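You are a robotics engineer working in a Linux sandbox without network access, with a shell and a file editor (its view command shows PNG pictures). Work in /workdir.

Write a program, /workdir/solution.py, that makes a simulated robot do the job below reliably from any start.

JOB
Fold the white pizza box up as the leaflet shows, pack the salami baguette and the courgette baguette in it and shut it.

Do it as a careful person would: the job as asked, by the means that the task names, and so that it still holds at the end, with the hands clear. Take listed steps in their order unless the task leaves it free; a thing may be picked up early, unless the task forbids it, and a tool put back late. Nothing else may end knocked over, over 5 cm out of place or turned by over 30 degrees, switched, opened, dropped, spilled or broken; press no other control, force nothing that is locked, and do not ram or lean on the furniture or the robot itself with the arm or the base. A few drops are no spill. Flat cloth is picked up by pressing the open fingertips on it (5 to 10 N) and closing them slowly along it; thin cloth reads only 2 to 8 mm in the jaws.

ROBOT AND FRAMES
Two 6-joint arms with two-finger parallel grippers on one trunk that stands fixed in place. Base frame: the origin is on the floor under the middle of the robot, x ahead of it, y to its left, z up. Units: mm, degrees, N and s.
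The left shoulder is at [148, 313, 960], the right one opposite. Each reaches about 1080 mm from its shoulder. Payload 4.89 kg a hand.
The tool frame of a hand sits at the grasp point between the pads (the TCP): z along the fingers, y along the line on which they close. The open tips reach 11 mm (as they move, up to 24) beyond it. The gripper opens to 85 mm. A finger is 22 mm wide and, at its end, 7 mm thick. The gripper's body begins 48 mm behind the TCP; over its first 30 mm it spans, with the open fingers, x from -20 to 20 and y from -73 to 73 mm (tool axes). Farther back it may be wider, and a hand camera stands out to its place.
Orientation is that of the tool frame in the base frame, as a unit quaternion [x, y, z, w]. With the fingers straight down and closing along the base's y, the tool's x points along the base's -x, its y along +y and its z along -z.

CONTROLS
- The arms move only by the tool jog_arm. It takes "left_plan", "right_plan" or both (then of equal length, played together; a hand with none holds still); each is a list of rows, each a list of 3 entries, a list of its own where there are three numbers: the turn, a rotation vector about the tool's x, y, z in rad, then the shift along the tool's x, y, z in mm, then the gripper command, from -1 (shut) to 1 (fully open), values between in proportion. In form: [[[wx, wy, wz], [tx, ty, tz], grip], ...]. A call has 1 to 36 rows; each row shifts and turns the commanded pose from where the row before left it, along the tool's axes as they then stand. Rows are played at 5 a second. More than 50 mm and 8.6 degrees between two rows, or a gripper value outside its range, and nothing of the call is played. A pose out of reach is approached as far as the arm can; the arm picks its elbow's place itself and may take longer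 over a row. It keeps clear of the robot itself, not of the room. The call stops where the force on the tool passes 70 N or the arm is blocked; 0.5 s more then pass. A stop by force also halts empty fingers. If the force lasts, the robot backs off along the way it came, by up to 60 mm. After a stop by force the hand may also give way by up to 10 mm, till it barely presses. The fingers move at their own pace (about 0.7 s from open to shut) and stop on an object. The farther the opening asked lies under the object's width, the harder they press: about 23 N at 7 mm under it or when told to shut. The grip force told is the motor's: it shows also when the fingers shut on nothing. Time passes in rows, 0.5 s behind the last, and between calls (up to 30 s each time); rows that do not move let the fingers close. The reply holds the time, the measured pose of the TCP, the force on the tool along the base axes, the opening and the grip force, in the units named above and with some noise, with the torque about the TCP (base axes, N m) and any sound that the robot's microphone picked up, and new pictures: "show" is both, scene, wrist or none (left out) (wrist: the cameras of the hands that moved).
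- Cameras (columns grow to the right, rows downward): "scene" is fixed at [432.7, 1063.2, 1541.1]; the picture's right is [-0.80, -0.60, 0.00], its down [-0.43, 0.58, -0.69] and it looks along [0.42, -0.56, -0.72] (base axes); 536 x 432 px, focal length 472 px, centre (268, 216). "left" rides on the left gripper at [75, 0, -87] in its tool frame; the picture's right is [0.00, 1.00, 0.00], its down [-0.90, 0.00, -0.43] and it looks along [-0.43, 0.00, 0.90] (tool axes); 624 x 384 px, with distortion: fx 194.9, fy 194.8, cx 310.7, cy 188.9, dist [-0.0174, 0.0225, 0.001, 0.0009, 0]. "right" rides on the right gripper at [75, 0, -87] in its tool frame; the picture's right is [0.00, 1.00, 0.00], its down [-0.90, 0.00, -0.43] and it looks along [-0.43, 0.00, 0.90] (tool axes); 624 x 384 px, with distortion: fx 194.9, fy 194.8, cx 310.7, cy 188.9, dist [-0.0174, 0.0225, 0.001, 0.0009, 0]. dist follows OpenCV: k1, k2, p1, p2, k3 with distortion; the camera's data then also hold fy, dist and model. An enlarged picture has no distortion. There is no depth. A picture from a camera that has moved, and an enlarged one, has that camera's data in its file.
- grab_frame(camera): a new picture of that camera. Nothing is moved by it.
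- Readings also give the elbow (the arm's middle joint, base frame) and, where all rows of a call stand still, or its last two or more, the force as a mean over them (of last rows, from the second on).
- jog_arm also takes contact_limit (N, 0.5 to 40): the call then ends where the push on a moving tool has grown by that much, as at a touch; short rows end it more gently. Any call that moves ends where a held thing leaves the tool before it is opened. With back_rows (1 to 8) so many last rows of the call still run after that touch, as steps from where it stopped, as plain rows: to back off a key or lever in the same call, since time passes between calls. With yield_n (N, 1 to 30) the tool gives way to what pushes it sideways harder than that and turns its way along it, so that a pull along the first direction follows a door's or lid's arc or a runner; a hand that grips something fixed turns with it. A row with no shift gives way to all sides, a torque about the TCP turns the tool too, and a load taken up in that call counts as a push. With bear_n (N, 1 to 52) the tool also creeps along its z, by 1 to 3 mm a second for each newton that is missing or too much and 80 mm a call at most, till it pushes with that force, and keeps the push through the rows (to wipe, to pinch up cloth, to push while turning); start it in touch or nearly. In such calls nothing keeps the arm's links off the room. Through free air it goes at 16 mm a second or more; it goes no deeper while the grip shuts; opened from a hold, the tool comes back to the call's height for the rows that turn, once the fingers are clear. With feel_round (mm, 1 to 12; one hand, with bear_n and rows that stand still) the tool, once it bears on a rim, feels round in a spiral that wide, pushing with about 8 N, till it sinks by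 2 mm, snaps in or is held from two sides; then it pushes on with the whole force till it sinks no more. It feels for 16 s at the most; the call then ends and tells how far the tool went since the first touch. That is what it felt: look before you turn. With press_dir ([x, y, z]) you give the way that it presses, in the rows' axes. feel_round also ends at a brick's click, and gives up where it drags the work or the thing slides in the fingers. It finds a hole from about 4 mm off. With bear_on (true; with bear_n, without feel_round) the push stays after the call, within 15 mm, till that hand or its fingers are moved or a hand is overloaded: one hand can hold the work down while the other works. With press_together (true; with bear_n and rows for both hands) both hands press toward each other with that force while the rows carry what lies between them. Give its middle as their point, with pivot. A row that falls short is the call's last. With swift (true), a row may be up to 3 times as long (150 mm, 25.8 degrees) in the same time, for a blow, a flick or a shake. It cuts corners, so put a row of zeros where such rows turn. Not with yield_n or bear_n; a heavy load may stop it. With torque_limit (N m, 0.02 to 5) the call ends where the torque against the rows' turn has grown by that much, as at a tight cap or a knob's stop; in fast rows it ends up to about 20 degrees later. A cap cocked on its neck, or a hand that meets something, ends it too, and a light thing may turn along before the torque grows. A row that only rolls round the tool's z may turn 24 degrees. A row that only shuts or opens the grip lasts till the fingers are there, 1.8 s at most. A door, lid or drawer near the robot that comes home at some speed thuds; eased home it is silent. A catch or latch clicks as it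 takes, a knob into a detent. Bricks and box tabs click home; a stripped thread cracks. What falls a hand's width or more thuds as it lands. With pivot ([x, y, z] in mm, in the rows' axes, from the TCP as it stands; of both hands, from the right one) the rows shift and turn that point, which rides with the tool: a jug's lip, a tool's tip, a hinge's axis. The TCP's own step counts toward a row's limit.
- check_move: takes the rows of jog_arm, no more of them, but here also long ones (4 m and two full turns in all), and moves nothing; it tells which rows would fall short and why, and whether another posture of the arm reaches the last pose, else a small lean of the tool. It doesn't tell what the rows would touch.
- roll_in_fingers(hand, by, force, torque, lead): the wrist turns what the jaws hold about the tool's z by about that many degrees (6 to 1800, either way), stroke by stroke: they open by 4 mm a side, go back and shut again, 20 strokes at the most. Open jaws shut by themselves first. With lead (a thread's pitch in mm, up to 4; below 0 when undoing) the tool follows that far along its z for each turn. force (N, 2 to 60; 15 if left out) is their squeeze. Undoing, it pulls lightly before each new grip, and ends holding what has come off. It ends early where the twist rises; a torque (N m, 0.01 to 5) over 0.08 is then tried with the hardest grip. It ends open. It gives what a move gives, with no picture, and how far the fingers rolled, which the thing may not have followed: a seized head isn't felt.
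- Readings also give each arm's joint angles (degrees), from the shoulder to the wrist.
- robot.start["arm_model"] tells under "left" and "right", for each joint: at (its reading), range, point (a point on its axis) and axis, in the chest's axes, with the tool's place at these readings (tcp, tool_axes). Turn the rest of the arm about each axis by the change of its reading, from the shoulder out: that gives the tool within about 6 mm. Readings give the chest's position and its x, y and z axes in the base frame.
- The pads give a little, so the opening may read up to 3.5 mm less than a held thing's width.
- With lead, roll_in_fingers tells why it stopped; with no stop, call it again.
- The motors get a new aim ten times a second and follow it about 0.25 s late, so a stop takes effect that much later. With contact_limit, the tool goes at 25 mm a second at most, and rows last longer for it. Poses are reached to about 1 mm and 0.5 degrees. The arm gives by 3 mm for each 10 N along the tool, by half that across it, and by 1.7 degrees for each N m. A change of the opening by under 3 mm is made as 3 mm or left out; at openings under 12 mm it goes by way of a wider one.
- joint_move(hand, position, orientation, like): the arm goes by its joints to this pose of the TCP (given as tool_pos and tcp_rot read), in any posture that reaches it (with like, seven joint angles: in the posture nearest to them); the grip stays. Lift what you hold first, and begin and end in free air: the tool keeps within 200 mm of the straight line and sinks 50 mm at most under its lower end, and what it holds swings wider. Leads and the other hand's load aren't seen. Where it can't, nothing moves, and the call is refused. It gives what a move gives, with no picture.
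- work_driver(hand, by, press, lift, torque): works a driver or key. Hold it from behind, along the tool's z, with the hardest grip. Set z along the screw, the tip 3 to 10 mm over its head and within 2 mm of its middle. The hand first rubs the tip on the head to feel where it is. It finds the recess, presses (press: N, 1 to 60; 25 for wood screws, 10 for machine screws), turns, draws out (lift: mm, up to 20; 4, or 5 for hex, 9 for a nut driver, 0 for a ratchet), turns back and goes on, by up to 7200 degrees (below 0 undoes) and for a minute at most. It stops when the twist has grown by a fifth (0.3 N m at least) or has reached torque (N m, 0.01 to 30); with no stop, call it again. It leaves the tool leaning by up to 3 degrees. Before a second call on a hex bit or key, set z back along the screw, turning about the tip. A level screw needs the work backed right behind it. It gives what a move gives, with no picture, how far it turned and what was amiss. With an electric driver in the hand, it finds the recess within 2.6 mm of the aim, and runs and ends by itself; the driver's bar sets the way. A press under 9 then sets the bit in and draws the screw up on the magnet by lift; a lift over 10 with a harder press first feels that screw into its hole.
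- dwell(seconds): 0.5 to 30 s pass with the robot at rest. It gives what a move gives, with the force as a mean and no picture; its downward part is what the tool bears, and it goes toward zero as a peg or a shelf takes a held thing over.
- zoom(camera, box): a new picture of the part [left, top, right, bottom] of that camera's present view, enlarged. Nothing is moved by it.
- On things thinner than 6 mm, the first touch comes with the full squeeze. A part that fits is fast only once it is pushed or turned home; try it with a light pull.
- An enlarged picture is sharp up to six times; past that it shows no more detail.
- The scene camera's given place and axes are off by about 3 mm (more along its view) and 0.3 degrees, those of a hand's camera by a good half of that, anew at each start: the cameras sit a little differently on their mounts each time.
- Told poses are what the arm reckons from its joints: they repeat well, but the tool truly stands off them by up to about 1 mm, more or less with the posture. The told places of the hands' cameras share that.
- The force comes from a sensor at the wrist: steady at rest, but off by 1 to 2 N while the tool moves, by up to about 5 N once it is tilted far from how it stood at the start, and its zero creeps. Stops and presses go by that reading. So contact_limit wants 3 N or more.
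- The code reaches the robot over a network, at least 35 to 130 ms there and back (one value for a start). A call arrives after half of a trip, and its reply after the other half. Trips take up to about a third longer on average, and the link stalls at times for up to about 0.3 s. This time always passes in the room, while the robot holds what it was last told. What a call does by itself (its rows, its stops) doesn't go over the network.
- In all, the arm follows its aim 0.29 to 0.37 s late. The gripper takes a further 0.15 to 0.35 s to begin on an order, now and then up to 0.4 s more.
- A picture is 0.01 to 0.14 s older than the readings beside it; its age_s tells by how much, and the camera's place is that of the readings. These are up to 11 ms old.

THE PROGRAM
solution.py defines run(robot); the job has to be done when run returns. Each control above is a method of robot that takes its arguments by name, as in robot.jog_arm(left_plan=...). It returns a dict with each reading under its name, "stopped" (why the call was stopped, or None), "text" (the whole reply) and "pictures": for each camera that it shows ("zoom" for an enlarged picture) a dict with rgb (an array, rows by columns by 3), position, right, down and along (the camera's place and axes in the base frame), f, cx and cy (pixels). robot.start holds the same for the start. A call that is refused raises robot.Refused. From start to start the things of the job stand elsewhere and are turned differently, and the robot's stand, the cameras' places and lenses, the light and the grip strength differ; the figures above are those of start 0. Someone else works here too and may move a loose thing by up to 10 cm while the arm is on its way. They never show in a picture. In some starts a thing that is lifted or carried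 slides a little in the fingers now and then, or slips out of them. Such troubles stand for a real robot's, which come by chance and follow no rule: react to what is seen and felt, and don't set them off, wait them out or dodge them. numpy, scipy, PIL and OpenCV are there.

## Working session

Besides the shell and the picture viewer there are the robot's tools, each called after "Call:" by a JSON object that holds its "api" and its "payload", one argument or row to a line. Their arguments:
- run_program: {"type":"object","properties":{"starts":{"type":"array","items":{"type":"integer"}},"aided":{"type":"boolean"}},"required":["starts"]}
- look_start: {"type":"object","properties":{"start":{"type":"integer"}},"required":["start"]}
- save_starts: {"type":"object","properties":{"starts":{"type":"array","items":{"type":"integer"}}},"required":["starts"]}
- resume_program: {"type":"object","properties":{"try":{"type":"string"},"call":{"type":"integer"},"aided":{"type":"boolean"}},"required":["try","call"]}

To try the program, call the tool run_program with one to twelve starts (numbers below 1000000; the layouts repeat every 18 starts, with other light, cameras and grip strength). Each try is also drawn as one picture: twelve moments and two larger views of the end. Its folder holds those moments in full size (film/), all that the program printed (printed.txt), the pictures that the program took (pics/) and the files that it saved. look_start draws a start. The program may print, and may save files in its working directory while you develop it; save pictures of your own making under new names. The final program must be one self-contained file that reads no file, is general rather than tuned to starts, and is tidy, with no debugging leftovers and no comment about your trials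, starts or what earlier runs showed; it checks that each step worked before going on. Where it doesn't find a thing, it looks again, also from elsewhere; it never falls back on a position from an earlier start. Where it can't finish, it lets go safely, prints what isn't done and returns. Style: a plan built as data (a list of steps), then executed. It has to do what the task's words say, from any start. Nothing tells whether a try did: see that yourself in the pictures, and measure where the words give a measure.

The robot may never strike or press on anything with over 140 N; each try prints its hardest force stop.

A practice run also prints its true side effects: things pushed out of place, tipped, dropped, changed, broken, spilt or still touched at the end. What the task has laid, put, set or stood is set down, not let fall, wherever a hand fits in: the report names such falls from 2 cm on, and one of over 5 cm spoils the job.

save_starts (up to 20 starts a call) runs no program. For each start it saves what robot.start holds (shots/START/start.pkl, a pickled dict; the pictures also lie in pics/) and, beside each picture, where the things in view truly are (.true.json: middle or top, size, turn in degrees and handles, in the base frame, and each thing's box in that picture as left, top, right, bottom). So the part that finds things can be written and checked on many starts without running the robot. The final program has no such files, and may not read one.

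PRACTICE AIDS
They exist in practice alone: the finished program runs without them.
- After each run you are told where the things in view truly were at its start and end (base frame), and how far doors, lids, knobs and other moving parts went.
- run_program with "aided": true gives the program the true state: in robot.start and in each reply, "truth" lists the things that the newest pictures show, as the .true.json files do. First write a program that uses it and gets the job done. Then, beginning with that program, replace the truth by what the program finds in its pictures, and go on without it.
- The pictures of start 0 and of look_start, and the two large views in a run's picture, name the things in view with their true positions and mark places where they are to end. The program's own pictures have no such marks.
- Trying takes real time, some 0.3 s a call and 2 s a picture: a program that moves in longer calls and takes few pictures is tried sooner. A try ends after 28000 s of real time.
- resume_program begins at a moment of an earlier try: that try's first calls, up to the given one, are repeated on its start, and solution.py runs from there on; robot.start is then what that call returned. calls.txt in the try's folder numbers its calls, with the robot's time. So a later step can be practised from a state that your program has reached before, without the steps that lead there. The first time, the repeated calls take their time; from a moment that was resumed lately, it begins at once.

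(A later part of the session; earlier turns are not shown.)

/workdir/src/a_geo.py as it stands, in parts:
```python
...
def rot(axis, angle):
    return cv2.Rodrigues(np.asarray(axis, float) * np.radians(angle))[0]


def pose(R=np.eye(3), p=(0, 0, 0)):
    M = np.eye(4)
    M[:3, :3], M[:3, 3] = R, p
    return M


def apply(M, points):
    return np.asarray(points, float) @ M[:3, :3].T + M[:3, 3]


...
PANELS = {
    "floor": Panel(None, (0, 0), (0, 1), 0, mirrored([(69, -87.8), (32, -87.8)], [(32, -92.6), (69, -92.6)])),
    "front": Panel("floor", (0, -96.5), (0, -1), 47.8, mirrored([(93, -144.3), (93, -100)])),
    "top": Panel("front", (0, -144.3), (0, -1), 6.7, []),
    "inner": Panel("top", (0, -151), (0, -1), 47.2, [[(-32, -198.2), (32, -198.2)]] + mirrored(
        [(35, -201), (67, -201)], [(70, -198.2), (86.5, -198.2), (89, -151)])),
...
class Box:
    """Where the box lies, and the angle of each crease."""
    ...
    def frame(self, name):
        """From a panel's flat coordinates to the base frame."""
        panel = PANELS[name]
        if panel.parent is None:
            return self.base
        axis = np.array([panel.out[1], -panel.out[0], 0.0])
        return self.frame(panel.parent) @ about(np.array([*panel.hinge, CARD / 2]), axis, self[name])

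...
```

```bash
cd /workdir && cat dev/ops.py
```

```text
def sind(a): return np.sin(np.radians(a))
def cosd(a): return np.cos(np.radians(a))
def hold(n): return [(None,None)]*n
def pt(M,p): return M[:3,:3]@np.asarray(p,float)+M[:3,3]
def yawof(M): return np.degrees(np.arctan2(M[1,0],M[0,0]))
def drag(b,d,at_=(0,0,3),w=60,press=6):
    B=boxframe(b); R=rot(Z,yawof(B))@DOWN
    M=at(R,pt(B,at_),[0,0,tip(w)])
    b.go([(up(M,60),w),(up(M,4),w),(up(M,-press),w,3),(T(p=[d[0],d[1],-press])@M,w,4),(T(p=[d[0],d[1],60])@M,w,20)])
def panel(F,th,r,v=0,sg=1,w=3,rel=0):
    """tool along the flap standing at th, fingertips r from the hinge"""
    return scis(F,th-90+rel,w,r*cosd(th),1.5+r*sind(th),v,sg,'C')
def take(b,F,sg,v=0,L=48,ov=30,t=40,th0=0,h=0):
    """face grip on a flap whose edge is free underneath; h: extra height of the edge"""
    a=t-th0; w=ov*np.tan(np.radians(a))+14
    e=np.array([L*cosd(th0),L*sind(th0)+h]); ez=-np.array([cosd(t),sind(t)]); n=np.array([-sind(t),cosd(t)])
    p=e+ov*ez-4*n
    M=scis(F,t-90,w,p[0],p[1],v,sg,'O')
    P=panel(F,t,L-ov,v,sg)
    b.go([(M@T(p=[0,0,-70]),w),(M@T(p=[0,0,-ov-5]),w),(M,w,10)]+hold(1))
    snap(b,tag='in')
    q=pt(np.linalg.inv(F),P[:3,3]); 
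    Q=P@T(p=[0,0,tip(3)-tip(w)])
    b.go([(Q,w,5),(P,0)]+hold(5)); state(b,'gripped'); snap(b,tag='grip')
def bend(b,F,sg,t0,t1,r=18,v=0,log=0):
    for t in (list(np.arange(t0,t1,log*np.sign(t1-t0)))[1:] if log else [])+[t1]:
        b.go([(panel(F,x,r,v,sg),0) for x in np.linspace(t0,t,int(abs(t-t0)/4)+2)[1:]]); t0=t
        if log: state(b,' bent %d'%t); print('   ',b.last['left_torque'],b.last['left_gripper_force'])
def letgo(b,w=30,back=60,h='left'):
    b.go([(None,w)]+hold(3)+[(b.cmd[h]@T(p=[0,0,-back]),w,15)],h=h)
def grab(b,F,sg,t,v=0,r=18,w=25):
    P=panel(F,t,r,v,sg)
    b.go([(P@T(p=[0,0,-70]),w),(P,w,15),(P,0)]+hold(4))
def crease(b,F,sg,t0,t1,wait,v=0,r=18):
    bend(b,F,sg,t0,t1,r=r,v=v)
    if wait: b.force(t=wait)
    state(b,' top'); bend(b,F,sg,t1,0.6*t1,r=r,v=v)
def planar(x,y,yaw): return T(rot(Z,yaw),[x,y,740])
def carry(b,B0,B1,lift=1):
    G=np.linalg.inv(B0)@b.cmd['left']; y0,y1=yawof(B0),yawof(B1)
    n=int(max(abs(y1-y0)/3,np.linalg.norm(B1[:3,3]-B0[:3,3])/10))+1
    way=[(up(planar(*(B0[:2,3]+(B1[:2,3]-B0[:2,3])*i/n),y0+(y1-y0)*i/n),lift)@G,None) for i in range(n+1)]
    b.go(way+[(B1@G,None)])
def side(B,x): return flapframe(B,[91.5*x,0,0],X*x)
def vise(B,x=-20,y=-168,w=3):
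    return B@at(rot(X,90)@DOWN,[x,y,1.5],[0,0,tip(w)])
def earpose(B,x,y,side_deg,ang,s=36,r=24,w=3):
    a=np.array([x*cosd(side_deg),0,sind(side_deg)]); n=np.array([-x*sind(side_deg),0,cosd(side_deg)])
    e=cosd(ang)*y*Y+sind(ang)*n
    R=np.stack([x*e,np.cross(-a,x*e),-a],1)
    return B@at(R,np.array([x*91.5,y*93.2,1.5])+r*a+s*e,[0,0,tip(w)])
def ear(b,x,y,top=152,wait=10,a0=-13):
    B=boxframe(b); sd=88
    P=lambda a:earpose(B,x,y,sd,a,s=44,r=28)
    back=T(p=[0,0,-50])
    b.go([(P(a0)@back,26),(P(a0),26,15),(None,0)]+hold(3)+[(P(a),0) for a in np.linspace(a0,top,24)],turn=8)
    b.force(t=wait); state(b,' top')
    b.go([(P(a),0) for a in np.linspace(top,90,9)]+[(None,14)]+hold(3)+[(P(90)@back,14,15)],turn=8); state(b,'ear')
def chain(F,f,t1,t2,r=14,v=0,sg=-1,w=3,dz=0):
    """tool on the inner wall, fingertips r from its crease"""
    p=np.array([0,1.5+dz])
    for L,a in ((47.8,f),(6.7,f+t1),(r,f+t1+t2)): p=p+L*np.array([cosd(a),sind(a)])
    return scis(F,f+t1+t2-90,w,p[0],p[1],v,sg,'C')
def front(B): return flapframe(B,[0,-96.5,0],-Y)
def joints(f,t1,t2,rho):
    p=np.array([0,1.5])
    for L,a in ((47.8,f),(6.7,f+t1),(rho,f+t1+t2)): p=p+L*np.array([cosd(a),sind(a)])
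    return p
def thumb(F,f,t1,t2,dip,v,rho=32,gap=0):
    """shut fingers, camera up, tip against the outer face of the inner wall"""
    psi=f+t1+t2; n=np.array([sind(psi),-cosd(psi)])
    ez=np.array([-cosd(dip),-sind(dip)]); ex=np.array([-sind(dip),cosd(dip)])
    k=np.clip(-(n@ex)*4,-1,1)
    tipc=joints(f,t1,t2,rho)+(5.5+gap)*n+4*ez-7*k*ex
    Ez=np.array([ez[0],0,ez[1]]); Ex=-np.array([ex[0],0,ex[1]])
    return F@at(np.stack([Ex,np.cross(Ez,Ex),Ez],1),[tipc[0],v,tipc[1]],[0,0,tip(0)])
def lerp(keys,n):
    out=[]
    for a,c,m in zip(keys,keys[1:],n):
        out+=[(1-u)*np.array(a,float)+u*np.array(c,float) for u in np.linspace(0,1,m+1)[1:]]
    return out
def flatten(b,F,sg,t0,t1,wait,v=0,r=37,w=60):
    def P(t,gap=0):
        if t<90: u,z=48*cosd(t)+1.5,1.5+r*sind(t)
        else: u,z=r*cosd(t)+1.5*sind(t),1.5+r*sind(t)-1.5*cosd(t)
        return scis(F,0,w,u+gap,z,v,sg,'O')
    b.go([(up(P(t0,6),60),w),(P(t0,6),w,15)]+[(P(t),w) for t in np.linspace(t0,t1,22)])
    b.force(t=wait); state(b,' top')
    b.go([(P(t),w) for t in np.linspace(t1,90,10)]+[(P(90,10),w),(up(P(90,10),60),w,15)]); state(b,'flattened')
def roll_front(b,B):
    F=front(B); V=b.cmd['right']
    R=B[:3,:3]@DOWN
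    P=at(R,pt(B,[15,20,3]),[0,0,tip(40)])
    b.go([(up(b.cmd['left'],40),40),(up(P,90),40),(up(P,4),40),(up(P,-6),40,3)]); b.show('press')
    v=-55
    S=thumb(F,0,0,0,0,v,gap=6)
    b.go([(None,30)]+hold(3)+[(V@T(p=[0,0,-60]),30,15),(S@T(p=[0,0,-60]),0),(S,0,15)],h='right')
    K=[(0,0,0,0),(45,5,5,0),(90,5,5,10),(90,40,12,20),(90,76,14,26)]
    for a,c,n in zip(K,K[1:],(12,12,6,6)):
        b.go([(thumb(F,*k,v),0) for k in lerp([a,c],[n])],h='right'); state(b,str(c)); b.show('','right')
    snap_scene(b,F[:3,3],130)
    b.go([(up(P,100),40,20)])
    w=50; v=35
    M=scis(F,-12,w,-38,55,v,-1,'I')
    b.go([(up(M,50),w),(M,w,10),(up(M,-4),w,3)]); b.show('handover'); state(b,'handover')
    b.go([(up(b.cmd['right'],10)@T(p=[0,0,-10]),0,5),(up(b.cmd['right'],10)@T(p=[0,0,-150]),0,20)],h='right'); state(b,'right off'); snap_scene(b,F[:3,3],130)

def tuck(b,B,v=35):
    F=front(B)
    def P(psi,rho=33):
        t1=min(psi-104,85); p=joints(90,t1,psi-90-t1,rho)+1.5*np.array([sind(psi),-cosd(psi)])
        phi=np.interp(psi,[180,225],[-12,0])
        w=np.interp(psi,[180,205],[10,0])+(1.5-p[0])/cosd(phi)
        return scis(F,phi,w,p[0],p[1],v,-1,'I'),w
    for a,c in ((182,205),(205,230),(230,255),(255,270)):
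        b.go([P(x) for x in np.linspace(a,c,6)[1:]]+hold(2)); state(b,'tuck %d'%c); snap(b,box=(200,120,424,320),tag=str(c))
    b.go([(None,0)]+hold(3)); state(b,'shut'); b.show()
    b.go([(up(b.cmd['left'],-2),0),(up(b.cmd['left'],-4),0),(up(b.cmd['left'],-6),0)]); state(b,'down'); b.show(); snap(b,box=(200,120,424,320))
    b.go([(None,40)]+hold(4)); state(b,'open'); snap(b,box=(200,120,424,320))
def thumbF(F,f,dip,v,r=38,gap=0):
    n=np.array([sind(f),-cosd(f)])
    ez=np.array([-cosd(dip),-sind(dip)]); ex=np.array([-sind(dip),cosd(dip)])
    k=np.clip(-(n@ex)*4,-1,1)
    tipc=np.array([0,1.5])+r*np.array([cosd(f),sind(f)])+(5.5+gap)*n+4*ez-7*k*ex
    Ez=np.array([ez[0],0,ez[1]]); Ex=-np.array([ex[0],0,ex[1]])
    return F@at(np.stack([Ex,np.cross(Ez,Ex),Ez],1),[tipc[0],v,tipc[1]],[0,0,tip(0)])
def precrease(b,B,top=135):
    V=b.cmd['right']
    b.go([(None,30)]+hold(3)+[(V@T(p=[0,0,-60]),30,15),(V@T(p=[0,0,-170]),0)],h='right')
    F2=front(B)@T(p=[54.5,0,0]); v=0
    b.go([(up(b.cmd['left'],60),None)])
    take(b,F2,-1,v,L=47.2,ov=26,t=40)
    bend(b,F2,-1,40,top,r=21,v=v); b.force(t=5); state(b,'top')
    bend(b,F2,-1,top,75,r=21,v=v); letgo(b); state(b,'precreased')
def roll2(b,B):
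    F=front(B)
    R=B[:3,:3]@DOWN
    P=at(R,pt(B,[15,20,3]),[0,0,tip(40)])
    b.go([(up(b.cmd['left'],40),40),(up(P,90),40),(up(P,4),40),(up(P,-6),40,3)]); b.show('press')
    v=-55
    S=thumbF(F,0,0,v,gap=6)
    b.go([(S@T(p=[0,0,-80]),0),(S,0,15)]+[(thumbF(F,f,0,v),0) for f in np.linspace(0,91,20)],h='right'); b.force(t=6); state(b,'FW up')
    b.go([(thumbF(F,f,0,v),0) for f in np.linspace(90,45,8)],h='right'); state(b,'FW back'); snap_scene(b,F[:3,3],130)
    K=[(52,3,72,0),(75,6,80,15),(90,8,85,26)]
    b.go([(thumb(F,*K[0],v,gap=30),0,15),(thumb(F,*K[0],v,gap=4),0,10)],h='right')
    for a,c,n in zip(K,K[1:],(8,8)):
        b.go([(thumb(F,*k,v),0) for k in lerp([a,c],[n])],h='right'); state(b,str(c)); b.show('','right')
    snap_scene(b,F[:3,3],130)
    b.go([(up(P,100),40,20)])
    w=48; v=35
    M=scis(F,-12,w,-33,57,v,-1,'I')
    b.go([(up(M,50),w),(M,w,10),(up(M,-4),w,3)]); b.show('handover'); state(b,'handover')
    b.go([(up(b.cmd['right'],10)@T(p=[0,0,-10]),0,5),(up(b.cmd['right'],10)@T(p=[0,0,-150]),0,20)],h='right'); state(b,'right off')
def tuck2(b,B,v=35):
    F=front(B)
    def P(psi,rho=33):
        t1=np.interp(psi,[235,260,270],[13,50,60]); p=joints(90,t1,psi-90-t1,rho)+1.5*np.array([sind(psi),-cosd(psi)])
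        phi=np.interp(psi,[180,225],[-12,0])
        w=np.interp(psi,[180,205],[8,0])+(1.5-p[0])/cosd(phi)
        return scis(F,phi,w,p[0],p[1],v,-1,'I'),w
    for a,c in ((186,205),(205,230),(230,250),(250,270)):
        b.go([P(x) for x in np.linspace(a,c,6)[1:]]+hold(2)); state(b,'tuck %d'%c); snap(b,box=(200,120,424,320),tag=str(c))
    r=b.go([(None,0)]+hold(3)); state(b,'shut'); b.show()
    b.go([(up(b.cmd['left'],-d),0) for d in (2,4,6,8,10)]); state(b,'down'); b.show(); snap(b,box=(200,120,424,320))
    b.go([(None,40)]+hold(4)); state(b,'open'); snap(b,box=(200,120,424,320))
def precrease2(b,B,top=92):
    V=b.cmd['right']
    b.go([(None,30)]+hold(3)+[(V@T(p=[0,0,-60]),30,15),(V@T(p=[0,0,-170]),0)],h='right')
    F2=front(B)@T(p=[54.5,0,0]); v=0
    b.go([(up(b.cmd['left'],60),None)])
    take(b,F2,-1,v,L=47.2,ov=26,t=40)
    bend(b,F2,-1,40,top,r=21,v=v); b.force(t=3); state(b,'top')
    bend(b,F2,-1,top,50,r=21,v=v); letgo(b); state(b,'precreased')
def roll3(b,B):
    F=front(B)
    R=B[:3,:3]@DOWN
    P=at(R,pt(B,[15,20,3]),[0,0,tip(40)])
    b.go([(up(b.cmd['left'],60),40),(up(P,110),40),(up(P,4),40),(up(P,-6),40,3)]); b.show('press')
    v=-55
    K=[(0,0,48,0),(25,6,60,0),(55,8,68,0),(90,10,76,15),(90,13,82,26)]
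    S=thumb(F,*K[0],v,gap=6)
    b.go([(S@T(p=[0,0,-60]),0),(S,0,15)],h='right')
    for a,c,n in zip(K,K[1:],(8,8,10,4)):
        b.go([(thumb(F,*k,v),0) for k in lerp([a,c],[n])],h='right'); state(b,str(c)); b.show('','right')
    snap_scene(b,F[:3,3],130)
    b.go([(up(P,100),40,20)]); state(b,'left off')
    w=48; v=35
    M=scis(F,-12,w,-34,59,v,-1,'I')
    b.go([(up(M,50),w),(M,w,10),(up(M,-5),w,3)]); b.show('handover'); state(b,'handover')
    b.go([(up(b.cmd['right'],10)@T(p=[0,0,-10]),0,5),(up(b.cmd['right'],10)@T(p=[0,0,-150]),0,20)],h='right'); state(b,'right off')
def roll4(b,B,rho=22):
    F=front(B)
    R=B[:3,:3]@DOWN
    P=at(R,pt(B,[15,20,3]),[0,0,tip(40)])
    b.go([(up(b.cmd['left'],60),40),(up(P,110),40),(up(P,4),40),(up(P,-6),40,3)]); b.show('press')
    v=-55
    K=[(0,0,48,0),(25,6,60,0),(55,8,68,0),(93,10,76,15),(94,13,82,26)]
    S=thumb(F,*K[0],v,gap=6,rho=rho)
    b.go([(S@T(p=[0,0,-60]),0),(S,0,15)],h='right')
    for a,c,n in zip(K,K[1:],(8,8,10,4)):
        b.go([(thumb(F,*k,v,rho=rho),0) for k in lerp([a,c],[n])],h='right'); state(b,str(c)); b.show('','right')
    snap_scene(b,F[:3,3],130)
    b.go([(up(P,100),40,20)]); state(b,'left off')
    w=48; v=35
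    M=scis(F,-12,w,-34,59,v,-1,'I')
    b.go([(up(M,50),w),(M,w,10),(up(M,-5),w,3)]); b.show('handover'); state(b,'handover')
    b.go([(up(b.cmd['right'],20)@T(p=[0,0,-20]),0,5)],h='right'); state(b,'right off')
def tuck3(b,B,v=35):
    F=front(B)
    def P(psi,rho=33):
        t1=np.interp(psi,[235,260,270],[13,50,60]); p=joints(90,t1,psi-90-t1,rho)+1.5*np.array([sind(psi),-cosd(psi)])
        phi=np.interp(psi,[180,225],[-12,0])
        w=np.interp(psi,[180,205],[8,0])+(1.5-p[0])/cosd(phi)
        return scis(F,phi,w,p[0],p[1],v,-1,'I'),w
    for a,c in ((186,205),(205,230),(230,250),(250,270)):
        b.go([P(x) for x in np.linspace(a,c,6)[1:]]+hold(2)); state(b,'tuck %d'%c)
    b.go(hold(4)); state(b,'closed'); b.show()
    S=thumb(F,90,90,0,26,-55,rho=-3)
    b.go([(up(S,15),0,10),(up(S,6),0,5)],h='right'); b.show('above','right'); snap_scene(b,F[:3,3],100)
    for d in (0,5,10,15,20):
        r=b.go([(up(S,-d),0,2)]+hold(2),h='right'); state(b,'press %d'%d); b.show('','right'); print(r['text'][-200:] if d==20 else '')
    snap_scene(b,F[:3,3],100)
    b.go([(up(S,15),0,5)],h='right'); state(b,'right up')
    b.go([(None,40)]+hold(4)); state(b,'open'); snap(b,box=(200,120,424,320))
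    b.force(t=10); state(b,'later')
def lidframe(B,a,l=0): return B@about([0,96.5,1.5],X,a)@about([0,145,1.5],X,l)
def wing(Lf,x,y=250): return flapframe(Lf,[87.6*x,y,0],X*x)
def flap(Lf): return flapframe(Lf,[0,328,0],Y)
def seat(b):
    B=boxframe(b); d=T(p=B[:3,0]*55)
    b.go([(d@b.cmd['left'],8.8,10)]+hold(1)); state(b,'shifted')
    B=boxframe(b); F=front(B)
    S=thumb(F,90,90,0,26,-50,rho=-1)
    b.go([(up(S,15),0,10),(up(S,6),0,5),(up(S,-28),0,2)]+hold(2),h='right'); state(b,'pressed'); b.show('','right')
    b.go([(up(S,15),0,5),(up(S,30)@T(p=[0,0,-150]),0,30)],h='right'); state(b,'right up')
def clamp(B,dip=45):
    ez=np.array([0,cosd(dip),-sind(dip)]); ex=np.array([0,-sind(dip),-cosd(dip)])
    return B@at(np.stack([ex,np.cross(ez,ex),ez],1),[-91.5,-47,32],[0,0,tip(3)])
def press_flat(b,F,sg,t0,t1,r,wait,v=0,w=40,give=3):
    def P(t,phi,w,dz=0): return scis(F,phi,w,r*cosd(t)+1.5*sind(t),1.5+r*sind(t)-1.5*cosd(t)-dz,v,sg,'O')
    way=[]
    for k in np.linspace(0,1,11)[1:]:
        ww=3+(w-3)*min(1,1.6*k); way.append((P(t0,(t0-90)*(1-k),ww,give*k),ww))
    b.go(way+hold(1)); state(b,' upright'); b.show()
    b.go([(P(t,0,w,give),w) for t in np.linspace(t0,t1,6)[1:]]); b.force(t=wait); state(b,' top'); b.show(); snap(b,box=(200,120,424,320))
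    b.go([(P(t,0,w),w) for t in np.linspace(t1,115,8)[1:]]); state(b,' back')
def tilted(M,g,w=3):
    return M@about([0,0,tip(w)],Y,g)
def raise_lid(b,B,g=25,top=88):
    sg=1; r=19; t=40; L=39; F=wing(B,-1,265)
    def S(th,w): return tilted(scis(F,t-90,w,r*cosd(th)-1.5*sind(th),1.5+r*sind(th)+1.5*cosd(th),0,sg,'I'),g,w)
    M=S(0,34)
    b.go([(up(M,50)@T(p=[0,0,-40]),34),(up(M,2)@T(p=[0,0,-30]),34),(up(M,2),34,10)]+[(S(th,w),w) for th,w in zip(np.linspace(0,t,8),np.linspace(30,3,8))]+[(None,0)]+hold(4)); state(b,'gripped'); b.show()
    P=lambda a,l:tilted(panel(wing(lidframe(B,a,l),-1,265),t,r,0,sg),g)
    b.go([(P(a,min(a/2,10)),0) for a in np.linspace(0,top,24)[1:]]); state(b,'up'); b.show(); print(b.last['left_joint angles'])
    b.go([(P(a,np.interp(a,[48,top],[3,10])),0) for a in np.linspace(top,48,10)[1:]]); letgo(b); state(b,'raised')
def fold(b,Ff,sg,L,r,top,wait,t=45,a0=55,a1=15,a2=22):
    def S(F,th,w): return scis(F,t-90,w,r*cosd(th)-1.5*sind(th),1.5+r*sind(th)+1.5*cosd(th),0,sg,'I')
    w=(L+8-r)/sind(t); R=S(Ff(a1),0,w)[:3,:3]
    Q=lambda a:at(R,pt(Ff(a),[r,0,3]),[0,-sg*w/2,tip(w)])
    b.go([(up(Q(a0),30),w)]+[(Q(a),w) for a in np.linspace(a0,a1,9)]); state(b,' down'); b.show(); snap(b,tag='down')
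    F=Ff(a1)
    b.go([(S(F,th,x),x) for th,x in zip(np.linspace(0,t,8),np.linspace((L-r)*sind(t)+3,3,8))]+[(None,0)]+hold(4)); state(b,' gripped'); b.show(); snap(b,tag='grip')
    b.go([(panel(Ff(a),th,r,0,sg),0) for th,a in zip(np.linspace(t,top,28),np.linspace(a1,a2,28))]); b.force(t=wait); state(b,' top'); b.show(); snap(b,tag='top')
    bend(b,Ff(a2),sg,top,92,r=r); letgo(b,w=20); state(b,'folded')
def slide(b,B,d):
    b.go([(T(p=d)@b.cmd['right'],None,10)],h='right'); return T(p=d)@B
def shift(b,B0,B1,h='right'):
    G=np.linalg.inv(B0)@b.cmd[h]; y0,y1=yawof(B0),yawof(B1)
    n=int(max(abs(y1-y0)/2,np.linalg.norm(B1[:3,3]-B0[:3,3])/10))+1
    b.go([(planar(*(B0[:2,3]+(B1[:2,3]-B0[:2,3])*i/n),y0+(y1-y0)*i/n)@G,None) for i in range(1,n+1)],h=h); return B1
def catch(b,Ff,sg,L,r,t=45,a0=35,a1=15):
    def S(F,th,w): return scis(F,t-90,w,r*cosd(th)-1.5*sind(th),1.5+r*sind(th)+1.5*cosd(th),0,sg,'I')
    w=(L+8-r)/sind(t); R=S(Ff(a1),0,w)[:3,:3]
    Q=lambda a:at(R,pt(Ff(a),[r,0,3]),[0,-sg*w/2,tip(w)])
    b.go([(up(Q(a0),20),w)]+[(Q(a),w) for a in np.linspace(a0,a1,7)]); state(b,' down'); b.show(); snap(b,tag='down')
    F=Ff(a1)
    b.go([(S(F,th,x),x) for th,x in zip(np.linspace(0,t,8),np.linspace((L-r)*sind(t)+3,3,8))]+[(None,0)]+hold(4)); state(b,' gripped'); b.show(); snap(b,tag='grip')
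def overbend(b,Ff,sg,r,t,top,wait,a1,a2):
    b.go([(panel(Ff(a),th,r,0,sg),0) for th,a in zip(np.linspace(t,top,28),np.interp(np.arange(28),[0,14],[a1,a2]))]); b.force(t=wait); state(b,' top'); b.show(); print(b.last['left_torque'],b.last['left_joint angles']); snap(b,tag='top')
    bend(b,Ff(a2),sg,top,94,r=r)
def catch(b,Ff,sg,L,r,t=45,a0=35,a1=15,g=0):
    def S(F,th,w): return tilted(scis(F,t-90,w,r*cosd(th)-1.5*sind(th),1.5+r*sind(th)+1.5*cosd(th),0,sg,'I'),g,w)
    w=(L+8-r)/sind(t); R=S(Ff(a1),0,w)[:3,:3]
    Q=lambda a:at(R,pt(Ff(a),[r,0,3]),[0,-sg*w/2,tip(w)])
    b.go([(up(Q(a0),20),w)]+[(Q(a),w) for a in np.linspace(a0,a1,7)]); state(b,' down'); b.show()
    F=Ff(a1)
    b.go([(S(F,t/3,2*w/3),0),(S(F,t,3),0)]+hold(5)); state(b,' gripped'); b.show()
def raise_lid(b,B,g=25,top=88):
    sg=1; r=17; t=40
    catch(b,lambda a:wing(lidframe(B,a),-1,265),sg,39,r,t=t,a0=10,a1=0.7,g=g)
    P=lambda a,l:tilted(panel(wing(lidframe(B,a,l),-1,265),t,r,0,sg),g)
    b.go([(P(a,min(a/2,10)),0) for a in np.linspace(0,top,24)[1:]]); b.force(t=2); state(b,'up'); b.show()
    b.go([(P(a,np.interp(a,[40,top],[0,10])),0) for a in np.linspace(top,40,10)[1:]]); letgo(b); state(b,'raised')
def press_over(b,Ff,L,th0,top,wait,az,a0=30):
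    R=rot(Z,az)@DOWN
    P=lambda a,th,d:up(at(R,pt(Ff(a),[L*cosd(th),0,1.5+L*sind(th)+1.5*abs(cosd(th))]),[0,0,tip(0)]),-d)
    b.go([(P(a0,th0,-25),0)]+[(P(a,th0,0),0) for a in np.linspace(a0,0,8)]+[(P(0,th0,2),0)]); state(b,' on'); b.show()
    b.go([(P(0,th,2),0) for th in np.linspace(th0,top,16)[1:]]); b.force(t=wait); state(b,' top'); b.show()
    b.go([(P(0,th,1),0) for th in np.linspace(top,.6*top,10)[1:]]+[(P(a,.6*top,0),0) for a in np.linspace(0,a0,6)]+[(P(a0,.6*top,-30),0)]); state(b,'pressed')
def pusher(B,a,l,w=50,depth=12,dz=0):
    th=a+l; tau=np.clip(90-th,0,45)
    R=B[:3,:3]@rot(X,-tau)@rot(Z,90)@DOWN
    Lf=lidframe(B,a,l)
    if th<90: M=at(R,pt(Lf,[0,329.5,0]),[11,0,tip(w)-depth])
    else: M=at(R,pt(Lf,[0,329.5-depth,0]),[11,0,tip(w)])
    return up(M,dz)
def shut(b,w=50,a0=8,amax=88):
    B=boxframe(b)
    P=lambda a,l,dz=0:pusher(B,a,l,w,dz=dz)
    S=P(a0,0)
    b.go([(up(S@T(p=[0,0,-50]),50),w),(S@T(p=[0,0,-50]),w),(S,w,10)]); state(b,"under"); print(b.last['left_joint angles'])
    K=[(a0,0),(30,8),(60,10),(amax,10),(amax,30),(amax,50),(amax,65),(amax-2,72),(amax-2,78),(amax-2,84),(amax,90)]
    for p,q,n in zip(K,K[1:],(8,8,8,6,6,5,4,4,4,4)):
        b.go([(P(*k),w) for k in lerp([p,q],[n])]+hold(1)); state(b,str(q))
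        if q[1] in (30,65,78,90): snap_scene(b,pt(B,[0,0,60]),170,str(q))
    for d in (3,6): b.go([(P(90,90,-d),w,2)]+hold(2)); state(b,'press')
    b.go([(P(90,90,10),w,3),(P(90,90,120),w,20)]); state(b,'off')
    b.force(t=20); state(b,'later'); snap(b,box=(160,60,464,300))
def pack(b):
    b.go([(up(b.cmd['left'],80),70)])
    B=boxframe(b)
    b.go([(T(rot(Z,0)@DOWN,[760,260,960]),70)]); r=state(b,'over')
    for name,x in (('salami baguette',36),('courgette baguette',-36)):
        t=b.truth[name]
        a=(t['yaw']+90)%180-90
        M=at(rot(Z,a)@DOWN,[t['centre'][0],t['centre'][1],755],[0,0,tip(50)])
        b.go([(up(M,100),70),(M,70,15),(M,47)]+hold(4)); b.show('grip')
        Q=at(rot(Z,yawof(B)+(90 if a>0 else -90))@DOWN,pt(B,[x,0,6]),[0,0,tip(50)])
        b.go([(up(M,110),None,15),(up(Q,120),None,25),(up(Q,10),None,15),(Q,None,3)]+hold(1)); b.show('down')
        b.go([(None,57)]+hold(3)+[(up(Q,130),57,15)]); state(b,'packed')
def backstop(B,gap=1,dip=35,w=60):
    ez=np.array([0,cosd(dip),-sind(dip)]); ex=np.array([0,-sind(dip),-cosd(dip)])
    return B@at(np.stack([ex,np.cross(ez,ex),ez],1),[0,-98-gap,30],[-11,0,tip(w)])
def shut(b,w=50,a0=8,amax=88):
    B=boxframe(b)
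    P=lambda a,l,dz=0:pusher(B,a,l,w,dz=dz)
    S=P(a0,0)
    b.go([(T(DOWN,[640,650,960]),50),(T(rot(Z,90)@DOWN,[680,800,940]),50)])
    K=backstop(B); b.go([(up(T(p=[0,-40,0])@K,80),60),(T(p=[0,-20,0])@K,60),(K,60,5)],h='right'); b.show('backstop','right')
    b.go([(up(S@T(p=[0,0,-50]),50),w),(S@T(p=[0,0,-50]),w),(S,w,10)]); state(b,"under")
    K=[(a0,0),(60,10),(amax,10),(amax,20),(amax,30),(amax,50),(amax,65),(amax,78),(amax,90)]
    for p,q,n in zip(K,K[1:],(16,8,4,4,6,5,4,4)):
        b.go([(P(*k),w) for k in lerp([p,q],[n])]+hold(1)); state(b,str(q))
        if q[1] in (20,30,50,65,78,90): snap_scene(b,pt(B,[0,0,60]),170,str(q))
    for d in (3,6): b.go([(P(90,90,-d),w,2)]+hold(2)); state(b,'press')
    b.go([(P(90,90,10),w,3),(P(90,90,120),w,20)]); state(b,'off')
    b.go([(up(T(p=[0,-60,0])@b.cmd['right'],60),60)],h='right')
    for i in range(3): b.force(t=20); state(b,'later')
    snap(b,box=(160,60,464,300))
def pusher2(B,a,l,s,tau,w=50):
    R=B[:3,:3]@rot(X,-tau)@rot(Z,90)@DOWN
    k=11 if a+l+tau<180 else -11
    return at(R,pt(lidframe(B,a,l),[0,145+s,0]),[k,0,tip(w)])
def fork(B,a,l,f,s=25,r=22,sg=1,v=0,gap=0):
    Lf=lidframe(np.eye(4),a,l)
    U=pt(Lf,[v,328-s,-gap]); Lo=pt(Lf@about([0,328,1.5],X,f),[v,328+r,-gap])
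    w=np.linalg.norm(U-Lo); e=(U-Lo)/w; ez=np.array([0,e[2],-e[1]]); ey=sg*e
    return B@at(np.stack([np.cross(ey,ez),ey,ez],1),(U+Lo)/2,[0,0,tip(w)]),w
def rearstop(B,y,z=40,tau=45,w=50):
    return B@at(rot(X,-tau)@rot(Z,90)@DOWN,[0,y,z],[11,0,tip(w)])
def hook(B,a,l,w=60,s=14,v=0,tau=None):
    th=a+l
    if tau is None: tau=np.clip(90-th,0,45)
    R=B[:3,:3]@rot(X,-tau)@DOWN
    Lf=lidframe(B,a,l)
    if th<90: return at(R,pt(Lf,[v,329.5,0]),[0,w/2,tip(w)-s])
    return at(R,pt(Lf,[v,329.5-s,0]),[0,w/2,tip(w)])
def shut2(b,a0=8,v=15,s=16):
    B=boxframe(b); F=front(B); w=60
    S=hook(B,a0,0,v=v,s=s)
    b.go([(T(DOWN,[640,650,960]),w),(up(S@T(p=[0,0,-50]),50),w)])
    K=thumb(F,90,90,0,26,-76,rho=-1); print(np.round(pt(np.linalg.inv(B)@K,[11,0,tip(0)]),1))
    b.go([(up(K@T(p=[0,0,-60]),60),0),(up(K,15),0),(up(K,6),0,5)],h='right'); f0=b.force('right')
    b.go([(up(K,-12),0,3)],h='right'); print(b.force('right')-f0); b.show('hold','right'); state(b,'held')
    b.go([(S@T(p=[0,0,-50]),w),(S,w,10)]); state(b,"under"); b.show()
    Ks=[(a0,0),(60,10),(88,10),(88,55)]
    for p,q,n in zip(Ks,Ks[1:],(16,8,12)):
        b.go([(hook(B,*k,v=v,s=s),w) for k in lerp([p,q],[n])]+hold(1)); state(b,str(q))
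    Ks=[(88,55,66),(88,62,70),(88,72,106),(88,78,106),(88,83,106)]
    b.go([fork(B,*Ks[0],s=s,v=v)]+hold(2)); state(b,'fork')
    for p,q,n in zip(Ks,Ks[1:],(3,10,4,4)):
        b.go([fork(B,*k,s=s,v=v) for k in lerp([p,q],[n])]+hold(1)); state(b,str(q)); b.show(); snap(b,box=(160,60,464,300))
    M,w0=fork(B,*Ks[-1],s=s,v=v); d0=90-np.degrees(np.arcsin(-M[2,2]))
    b.go([(hook(B,88,83,w=x,s=s,v=v,tau=-d),x) for x,d in zip(np.linspace(w0,50,6)[1:],np.linspace(d0,0,6)[1:])]+hold(2)); state(b,'released flap')
    b.go([(up(K,8),0,5),(up(K,30)@T(p=[0,0,-150]),0,30)],h='right'); state(b,'right off')
    b.go([(hook(B,88,l,w=50,s=s,v=v),50) for l in np.linspace(83,92,6)[1:]]+hold(2)); state(b,'down')
    M=b.cmd['left']
    for d in (3,6): b.go([(up(M,-d),50,2)]+hold(2)); state(b,'press')
    b.go([(up(M,10),50,3),(up(M,120),50,20)]); state(b,'off')
    for i in range(3): b.force(t=25); state(b,'later')
    snap(b,box=(160,60,464,300))
def shut3(b,a0=8,v=20,s=58):
    B=boxframe(b); F=front(B); w=70
    S=hook(B,a0,0,w,v=v,s=16)
    b.go([(T(DOWN,[640,650,960]),w),(up(S@T(p=[0,0,-50]),50),w)])
    K=thumb(F,90,90,0,26,-76,rho=-3)
    b.go([(up(K@T(p=[0,0,-60]),60),0),(up(K,15),0),(up(K,6),0,5)],h='right'); f0=b.force('right')
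    b.go([(up(K,-10),0,3)],h='right'); print(b.force('right')-f0); b.show('hold','right'); state(b,'held')
    b.go([(S@T(p=[0,0,-50]),w),(S,w,10)]); state(b,"under"); b.show()
    Ks=[(a0,0),(60,10),(88,10)]
    for p,q,n in zip(Ks,Ks[1:],(16,8)):
        b.go([(hook(B,*k,w,v=v,s=16),w) for k in lerp([p,q],[n])]+hold(1)); state(b,str(q))
    Ks=[(88,10,16,0,70),(88,22,30,35,85),(88,35,s,42,85),(88,60,s,25,85)]
    for p,q,n in zip(Ks,Ks[1:],(8,8,8)):
        b.go([(hook(B,k[0],k[1],k[4],v=v,s=k[2],tau=k[3]),k[4]) for k in lerp([p,q],[n])]+hold(1)); state(b,str(q))
    Ks=[(88,62,62),(88,64,75),(88,72,106),(88,78,106),(88,83,106)]
    M,w0=fork(B,*Ks[0],s=s,v=v); d0=np.degrees(np.arcsin(-(B[:3,1]@M[:3,2])))
    b.go([(hook(B,88,62,85,v=v,s=s,tau=d0),85),(M,w0)]+hold(2),turn=4); state(b,'fork'); snap(b,box=(160,60,464,300))
    for p,q,n in zip(Ks,Ks[1:],(3,10,4,4)):
        b.go([fork(B,*k,s=s,v=v) for k in lerp([p,q],[n])]+hold(1)); state(b,str(q)); b.show(); snap(b,box=(160,60,464,300))
    M,w0=fork(B,*Ks[-1],s=s,v=v); d0=np.degrees(np.arcsin(-(B[:3,1]@M[:3,2])))
    b.go([(hook(B,88,83,w=x,s=s,v=v,tau=d),x) for x,d in zip(np.linspace(w0,85,6)[1:],np.linspace(d0,5,6)[1:])]+hold(2)); state(b,'released flap')
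    b.go([(up(K,8),0,5),(up(K,20)@T(p=[0,0,-100]),0,30)],h='right'); state(b,'right off')
    b.go([(hook(B,88,l,w=85,s=s,v=v,tau=3),85) for l in np.linspace(83,92,6)[1:]]+hold(2)); state(b,'down')
    M=b.cmd['left']
    for d in (3,6): b.go([(up(M,-d),85,2)]+hold(2)); state(b,'press')
    b.go([(up(M,10),85,3),(up(M,120),85,20)]); state(b,'off')
    for i in range(3): b.force(t=25); state(b,'later')
    snap(b,box=(160,60,464,300))
```

```bash
cd /workdir && for n in 17 12 16 20 22 25 29; do echo "#### e$n"; cat dev/e$n.py; done
```

```text
#### e17
def run(robot):
    b=Bot(robot)
    B=boxframe(b); y=yawof(B); v=-60 if y>0 else 60
    F=side(B,-1); e=pt(F,[48,v,0])
    drag(b,[595-48-e[0],10])
    F=side(boxframe(b),-1); sg=1
    take(b,F,sg,v)
    bend(b,F,sg,40,136,v=v); b.force(t=20); state(b,'top'); print(b.last['left_gripper_force'])
    bend(b,F,sg,136,82,v=v)
    letgo(b); state(b,'released')
#### e12
def run(robot):
    b=Bot(robot); state(b,'start')
    F=side(boxframe(b),-1); sg=1
    grab(b,F,sg,80); bend(b,F,sg,80,40); b.force(t=10); state(b,'low'); bend(b,F,sg,40,70); letgo(b); state(b,'after reverse')
    F=side(boxframe(b),-1); t=b.truth['left side']['now']
    grab(b,F,sg,t); crease(b,F,sg,t,136,15)
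    B1=planar(660,525,-30); carry(b,boxframe(b),B1); letgo(b); state(b,'carried')
    b.go([(up(b.cmd['left'],100),None)])
    B=boxframe(b); V=vise(B)
    b.go([(up(V@T(p=[0,0,-90]),100),40),(V@T(p=[0,0,-70]),40),(V,40,15),(V,0)]+hold(4),h='right'); b.show('vise','right'); state(b,'vise')
    Bt=B@about([-91.5,0,0],Y,-10)
    b.go([(vise(Bt),0)],h='right',turn=2.5); state(b,'rolled')
    h=pt(Bt,[91.5,0,0])
    F=flapframe(B,[91.5-2.8,0,h[2]-740],X); sg=-1
    take(b,F,sg,0,t=45,th0=10); b.show('take')
    b.go([(V,30)]+hold(3),h='right')
    F=side(B,1)
    b.go([(panel(F,45,18,0,sg),0,8)]); state(b,'lowered')
    crease(b,F,sg,45,136,15); letgo(b); state(b,'far done')
    snap_scene(b,B[:3,3],300)
#### e16
def run(robot):
    b=Bot(robot); state(b,'start')
    for x,y in ((1,-1),(1,1),(-1,1),(-1,-1)): ear(b,x,y)
    B=boxframe(b)
    roll_front(b,B)
    tuck(b,B)
#### e20
def run(robot):
    b=Bot(robot); state(b,'start')
    precrease2(b,boxframe(b))
    B=boxframe(b)
    roll4(b,B)
    tuck3(b,B)
#### e22
def run(robot):
    b=Bot(robot); b.grip['left']=8.8; b.grip['right']=0; state(b,'start')
    seat(b)
    b.go([(up(b.cmd['left'],1),0)]+hold(3))
    B1=planar(672,450,0); carry(b,boxframe(b),B1); letgo(b); state(b,'carried')
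    b.go([(up(b.cmd['left'],80),None)])
    B=boxframe(b); C=clamp(B)
    b.go([(up(b.cmd['left'],0)@T(p=[0,0,0]),None),(T(p=[-60,200,0])@b.cmd['left'],None)])
    b.go([(up(C,60)@T(p=[0,0,-40]),30),(up(C,30),30),(C,30,10),(C,0)]+hold(4),h='right'); b.show('clamp','right'); state(b,'clamped')
    sg=1; r=21
    take(b,wing(B,-1),sg,0,L=39,ov=39-r,t=40)
    for a0,a1 in ((0,30),(30,60),(60,88)):
        b.go([(panel(wing(lidframe(B,a,min(a/2,8)),-1),40,r,0,sg),0) for a in np.linspace(a0,a1,8)[1:]]); state(b,'lid %d'%a1); b.show(); b.show('','right')
    snap_scene(b,B[:3,3],300)
    for a0,a1 in ((88,45),(45,0)):
        b.go([(panel(wing(lidframe(B,a,np.interp(a,[0,15,45,88],[0,-5,0,8])),-1),40,r,0,sg),0) for a in np.linspace(a0,a1,10)[1:]]); state(b,'lid %d'%a1); b.show(); b.show('','right')
    F=wing(B,-1)
    bend(b,F,sg,40,136,r=r); state(b,'bent'); b.show()
    press_flat(b,F,sg,136,160,r,12)
    b.go([(T(p=[-15,0,5])@b.cmd['left'],None,5),(T(p=[-25,0,200])@b.cmd['left'],None,15)]); state(b,'free')
    snap_scene(b,B[:3,3],300)
#### e25
def run(robot):
    b=Bot(robot); b.grip['right']=0; state(b,'start')
    b.go([(up(b.cmd['left'],80),None)])
    B=boxframe(b); C=clamp(B)
    b.go([(T(p=[-60,200,0])@b.cmd['left'],None)])
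    b.go([(up(C,60)@T(p=[0,0,-40]),30),(up(C,30),30),(C,30,10),(C,0)]+hold(4),h='right'); b.show('clamp','right'); state(b,'clamped')
    B=shift(b,B,planar(680,460,0))
    raise_lid(b,B)
    Ff=lambda a:wing(lidframe(B,a),-1,260)
    catch(b,Ff,1,39,19,a1=14); overbend(b,Ff,1,19,45,143,6,14,25); letgo(b,w=20); state(b,'near done')
    B=shift(b,B,planar(670,450,10))
    b.go([(up(b.cmd['left'],40),None)])
    Ff=lambda a:wing(lidframe(B,a),1,275)
    catch(b,Ff,-1,39,19,t=55,a1=12); overbend(b,Ff,-1,19,55,143,6,12,25); letgo(b,w=20); state(b,'far done')
    b.go([(up(b.cmd['left'],60),None)])
    Ff=lambda a:flap(lidframe(B,a))
    catch(b,Ff,1,42,20,t=50,a1=10)
    b.go([(None,30)]+hold(3)+[(up(b.cmd['right'],40),30,10),(up(b.cmd['right'],80)@T(p=[0,0,-150]),30)],h='right')
    B=shift(b,B,planar(715,470,15),'left'); state(b,'turned')
    overbend(b,Ff,1,20,50,143,6,10,2)
    B=shift(b,B,planar(715,470,0),'left'); state(b,'turned')
    b.go([(panel(Ff(a),86,20,0,1),0) for a in np.linspace(2,20,6)]); letgo(b,w=20); state(b,'flap done')
    snap_scene(b,B[:3,3],300)
    B=boxframe(b)
    press_over(b,lambda a:flap(lidframe(B,a)),42,85,166,10,90)
    B=boxframe(b)
    press_over(b,lambda a:wing(lidframe(B,a),-1,260),39,85,155,10,0)
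    B=boxframe(b)
    press_over(b,lambda a:wing(lidframe(B,a),1,260),39,85,155,10,0)
    snap_scene(b,B[:3,3],300)
#### e29
def run(robot):
    b=Bot(robot); b.grip['left']=0; r=state(b,'start')
    B=planar(715,470,15); Ff=lambda a:flap(lidframe(B,a))
    b.go([(panel(Ff(a),th,20,0,1),0) for th,a in zip(np.linspace(50,118,20),np.linspace(10,4,20))]); b.force(t=5); state(b,'top')
    bend(b,Ff(4),1,118,72,r=20)
    B=shift(b,B,planar(712,460,0),'left'); state(b,'turned')
    b.go([(panel(Ff(a),72,20,0,1),0) for a in np.linspace(4,20,6)]); letgo(b,w=20); state(b,'flap done')
    b.go([(T(DOWN,[560,-50,1000]),None)],h='right')
    for x in (-1,1):
        B=boxframe(b)
        press_over(b,lambda a:wing(lidframe(B,a),x,260),39,85,155,10,0)
    pack(b)
    shut3(b)
```

```bash
cd /workdir && cat > /tmp/lay.py <<'EOF'
import json,glob,numpy as np
exec(open('src/a_geo.py').read())
def outline(box,names):
    P=[]
    for n in names:
        for c in PANELS[n].cuts:
            c=np.array(c,float)
            for a,b in zip(c,c[1:]):
                for u in np.linspace(0,1,8): P.append(apply(box.frame(n),[*(a+u*(b-a)),0]))
    return np.array(P)[:,:2]
for s in range(18):
    T={}
    for f in glob.glob(f'shots/{s}/pics/*.true.json'):
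        for t in json.load(open(f))['things']: T[t['name']]=t
    b=T['serving board'];w=T['white pizza box'];s1=T['salami baguette'];s2=T['courgette baguette']
    Bd=pose(rot(Z,b['yaw']),b['centre'])
    loc=[np.round(apply(np.linalg.inv(Bd),t['centre'])[:2]) for t in (s1,s2)]
    C=apply(Bd,[[x*b['size'][0]/2,y*b['size'][1]/2,0] for x in(-1,1) for y in(-1,1)])
    k=C[np.argmax(C[:,1])]
    E=650 if s==17 else 595
    def clear(box):
        P=outline(box,PANELS); L=apply(np.linalg.inv(Bd),np.c_[P,0*P[:,0]])[:,:2]
        d=np.abs(L)-np.array(b['size'][:2])/2
        return np.min(np.where((d<0).all(1),d.max(1),np.linalg.norm(np.maximum(d,0),axis=1)))
    print(s,'box',w['centre'][:2],w['yaw'],'board',b['centre'][:2],b['yaw'],'top',np.round(k[:2]),loc[0],loc[1],s1['yaw']-b['yaw'],s2['yaw']-b['yaw'],'clear0 %.0f A %.0f'%(clear(Box(*w['centre'][:2],w['yaw'],740)),clear(Box(E+65,525,-30,740))))
print(s1,b)
EOF
python3 /tmp/lay.py; ls runs | tail -5; cat runs/039_start15/calls.txt | tail -5
```

```text
0 box [843.0, 476.0] 8.0 board [727.0, 134.0] -166.0 top [780. 250.] [  1. -46.] [ 0. 47.] 5.0 -3.0 clear0 18 A 93
035_start15
036_start15
037_start15
038_start15
039_start15
326 849.1 s dwell
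327 849.2 s grab_frame
328 874.9 s dwell
329 875.1 s grab_frame
330 875.2 s zoomTraceback (most recent call last):
  File "/tmp/lay.py", line 15, in <module>
    b=T['serving board'];w=T['white pizza box'];s1=T['salami baguette'];s2=T['courgette baguette']
      ~^^^^^^^^^^^^^^^^^
KeyError: 'serving board'
```

```bash
cd /workdir && sed -i "s/    b=T\['serving board'\];/    if not all(k in T for k in ('serving board','salami baguette','courgette baguette','white pizza box')): print(s,'missing',[(k,T[k]['centre'],T[k]['yaw']) for k in T if 'pizza box ' not in k]); continue\n    b=T['serving board'];/" /tmp/lay.py && python3 /tmp/lay.py
```

```text
0 box [843.0, 476.0] 8.0 board [727.0, 134.0] -166.0 top [780. 250.] [  1. -46.] [ 0. 47.] 5.0 -3.0 clear0 18 A 93
1 missing [('white pizza box', [748.0, 511.0, 741.0], -21.0), ('salami baguette', [810.0, 183.0, 763.0], -133.0), ('courgette baguette', [871.0, 114.0, 763.0], -141.0)]
2 box [761.0, 485.0] -28.0 board [793.0, 152.0] -51.0 top [820. 277.] [ -0. -45.] [-1. 47.] 5.0 -3.0 clear0 21 A 117
3 box [795.0, 499.0] 18.0 board [738.0, 145.0] 167.0 top [683. 260.] [  0. -45.] [-1. 47.] 5.0 -3.0 clear0 43 A 68
4 box [746.0, 513.0] -9.0 board [830.0, 181.0] -60.0 top [877. 300.] [ -0. -45.] [-0. 48.] 5.0 -3.0 clear0 41 A 115
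5 box [738.0, 522.0] -17.0 board [781.0, 188.0] 166.0 top [728. 304.] [ -0. -45.] [-0. 46.] 5.0 -3.0 clear0 9 A 38
6 box [780.0, 561.0] 12.0 board [784.0, 167.0] 32.0 top [799. 294.] [  0. -45.] [ 1. 47.] 5.0 -3.0 clear0 64 A 84
7 box [758.0, 537.0] 14.0 board [778.0, 198.0] 84.0 top [687. 288.] [ -0. -45.] [ 0. 46.] 5.0 -3.0 clear0 39 A 40
8 box [741.0, 462.0] -20.0 board [877.0, 164.0] 149.0 top [860. 291.] [  0. -45.] [-1. 48.] 5.0 -3.0 clear0 29 A 151
9 box [799.0, 465.0] -9.0 board [764.0, 172.0] 90.0 top [864. 252.] [  1. -45.] [ 0. 47.] 5.0 -3.0 clear0 4 A 65
10 box [744.0, 472.0] -7.0 board [743.0, 123.0] -89.0 top [842. 205.] [  0. -45.] [-0. 47.] 5.0 -3.0 clear0 61 A 109
11 box [732.0, 605.0] -10.0 board [797.0, 195.0] 153.0 top [771. 320.] [  0. -45.] [-0. 47.] 5.0 -3.0 clear0 75 A 61
12 missing [('white pizza box', [743.0, 522.0, 741.0], 10.0), ('salami baguette', [876.0, 98.0, 763.0], 36.0), ('courgette baguette', [828.0, 177.0, 763.0], 28.0)]
13 box [853.0, 483.0] -3.0 board [783.0, 151.0] 53.0 top [751. 275.] [  0. -45.] [ 0. 46.] 5.0 -3.0 clear0 15 A 76
14 box [796.0, 481.0] 2.0 board [813.0, 138.0] 129.0 top [840. 263.] [ -0. -45.] [-1. 47.] 5.0 -3.0 clear0 18 A 140
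15 missing [('white pizza box', [757.0, 511.0, 741.0], -10.0), ('salami baguette', [891.0, 214.0, 763.0], 115.0), ('courgette baguette', [804.0, 182.0, 763.0], 107.0)]
16 box [784.0, 493.0] -9.0 board [752.0, 177.0] -23.0 top [717. 300.] [ -0. -46.] [ 1. 47.] 5.0 -3.0 clear0 -0 A 36
17 box [835.0, 558.0] 18.0 board [834.0, 153.0] -31.0 top [817. 280.] [ -0. -44.] [ 0. 48.] 5.0 -3.0 clear0 63 A 78
{'name': 'salami baguette', 'centre': [811.0, 115.0, 763.0], 'size': [132.0, 50.0, 22.0], 'yaw': -26.0, 'tilt': 0, 'foot_top_z': [752.0, 774.0], 'box': [126, 225, 158, 271]} {'name': 'serving board', 'centre': [834.0, 153.0, 746.0], 'size': [160.0, 200.0, 12.0], 'yaw': -31.0, 'tilt': 0, 'foot_top_z': [740.0, 752.0], 'box': [114, 210, 203, 277]}
```

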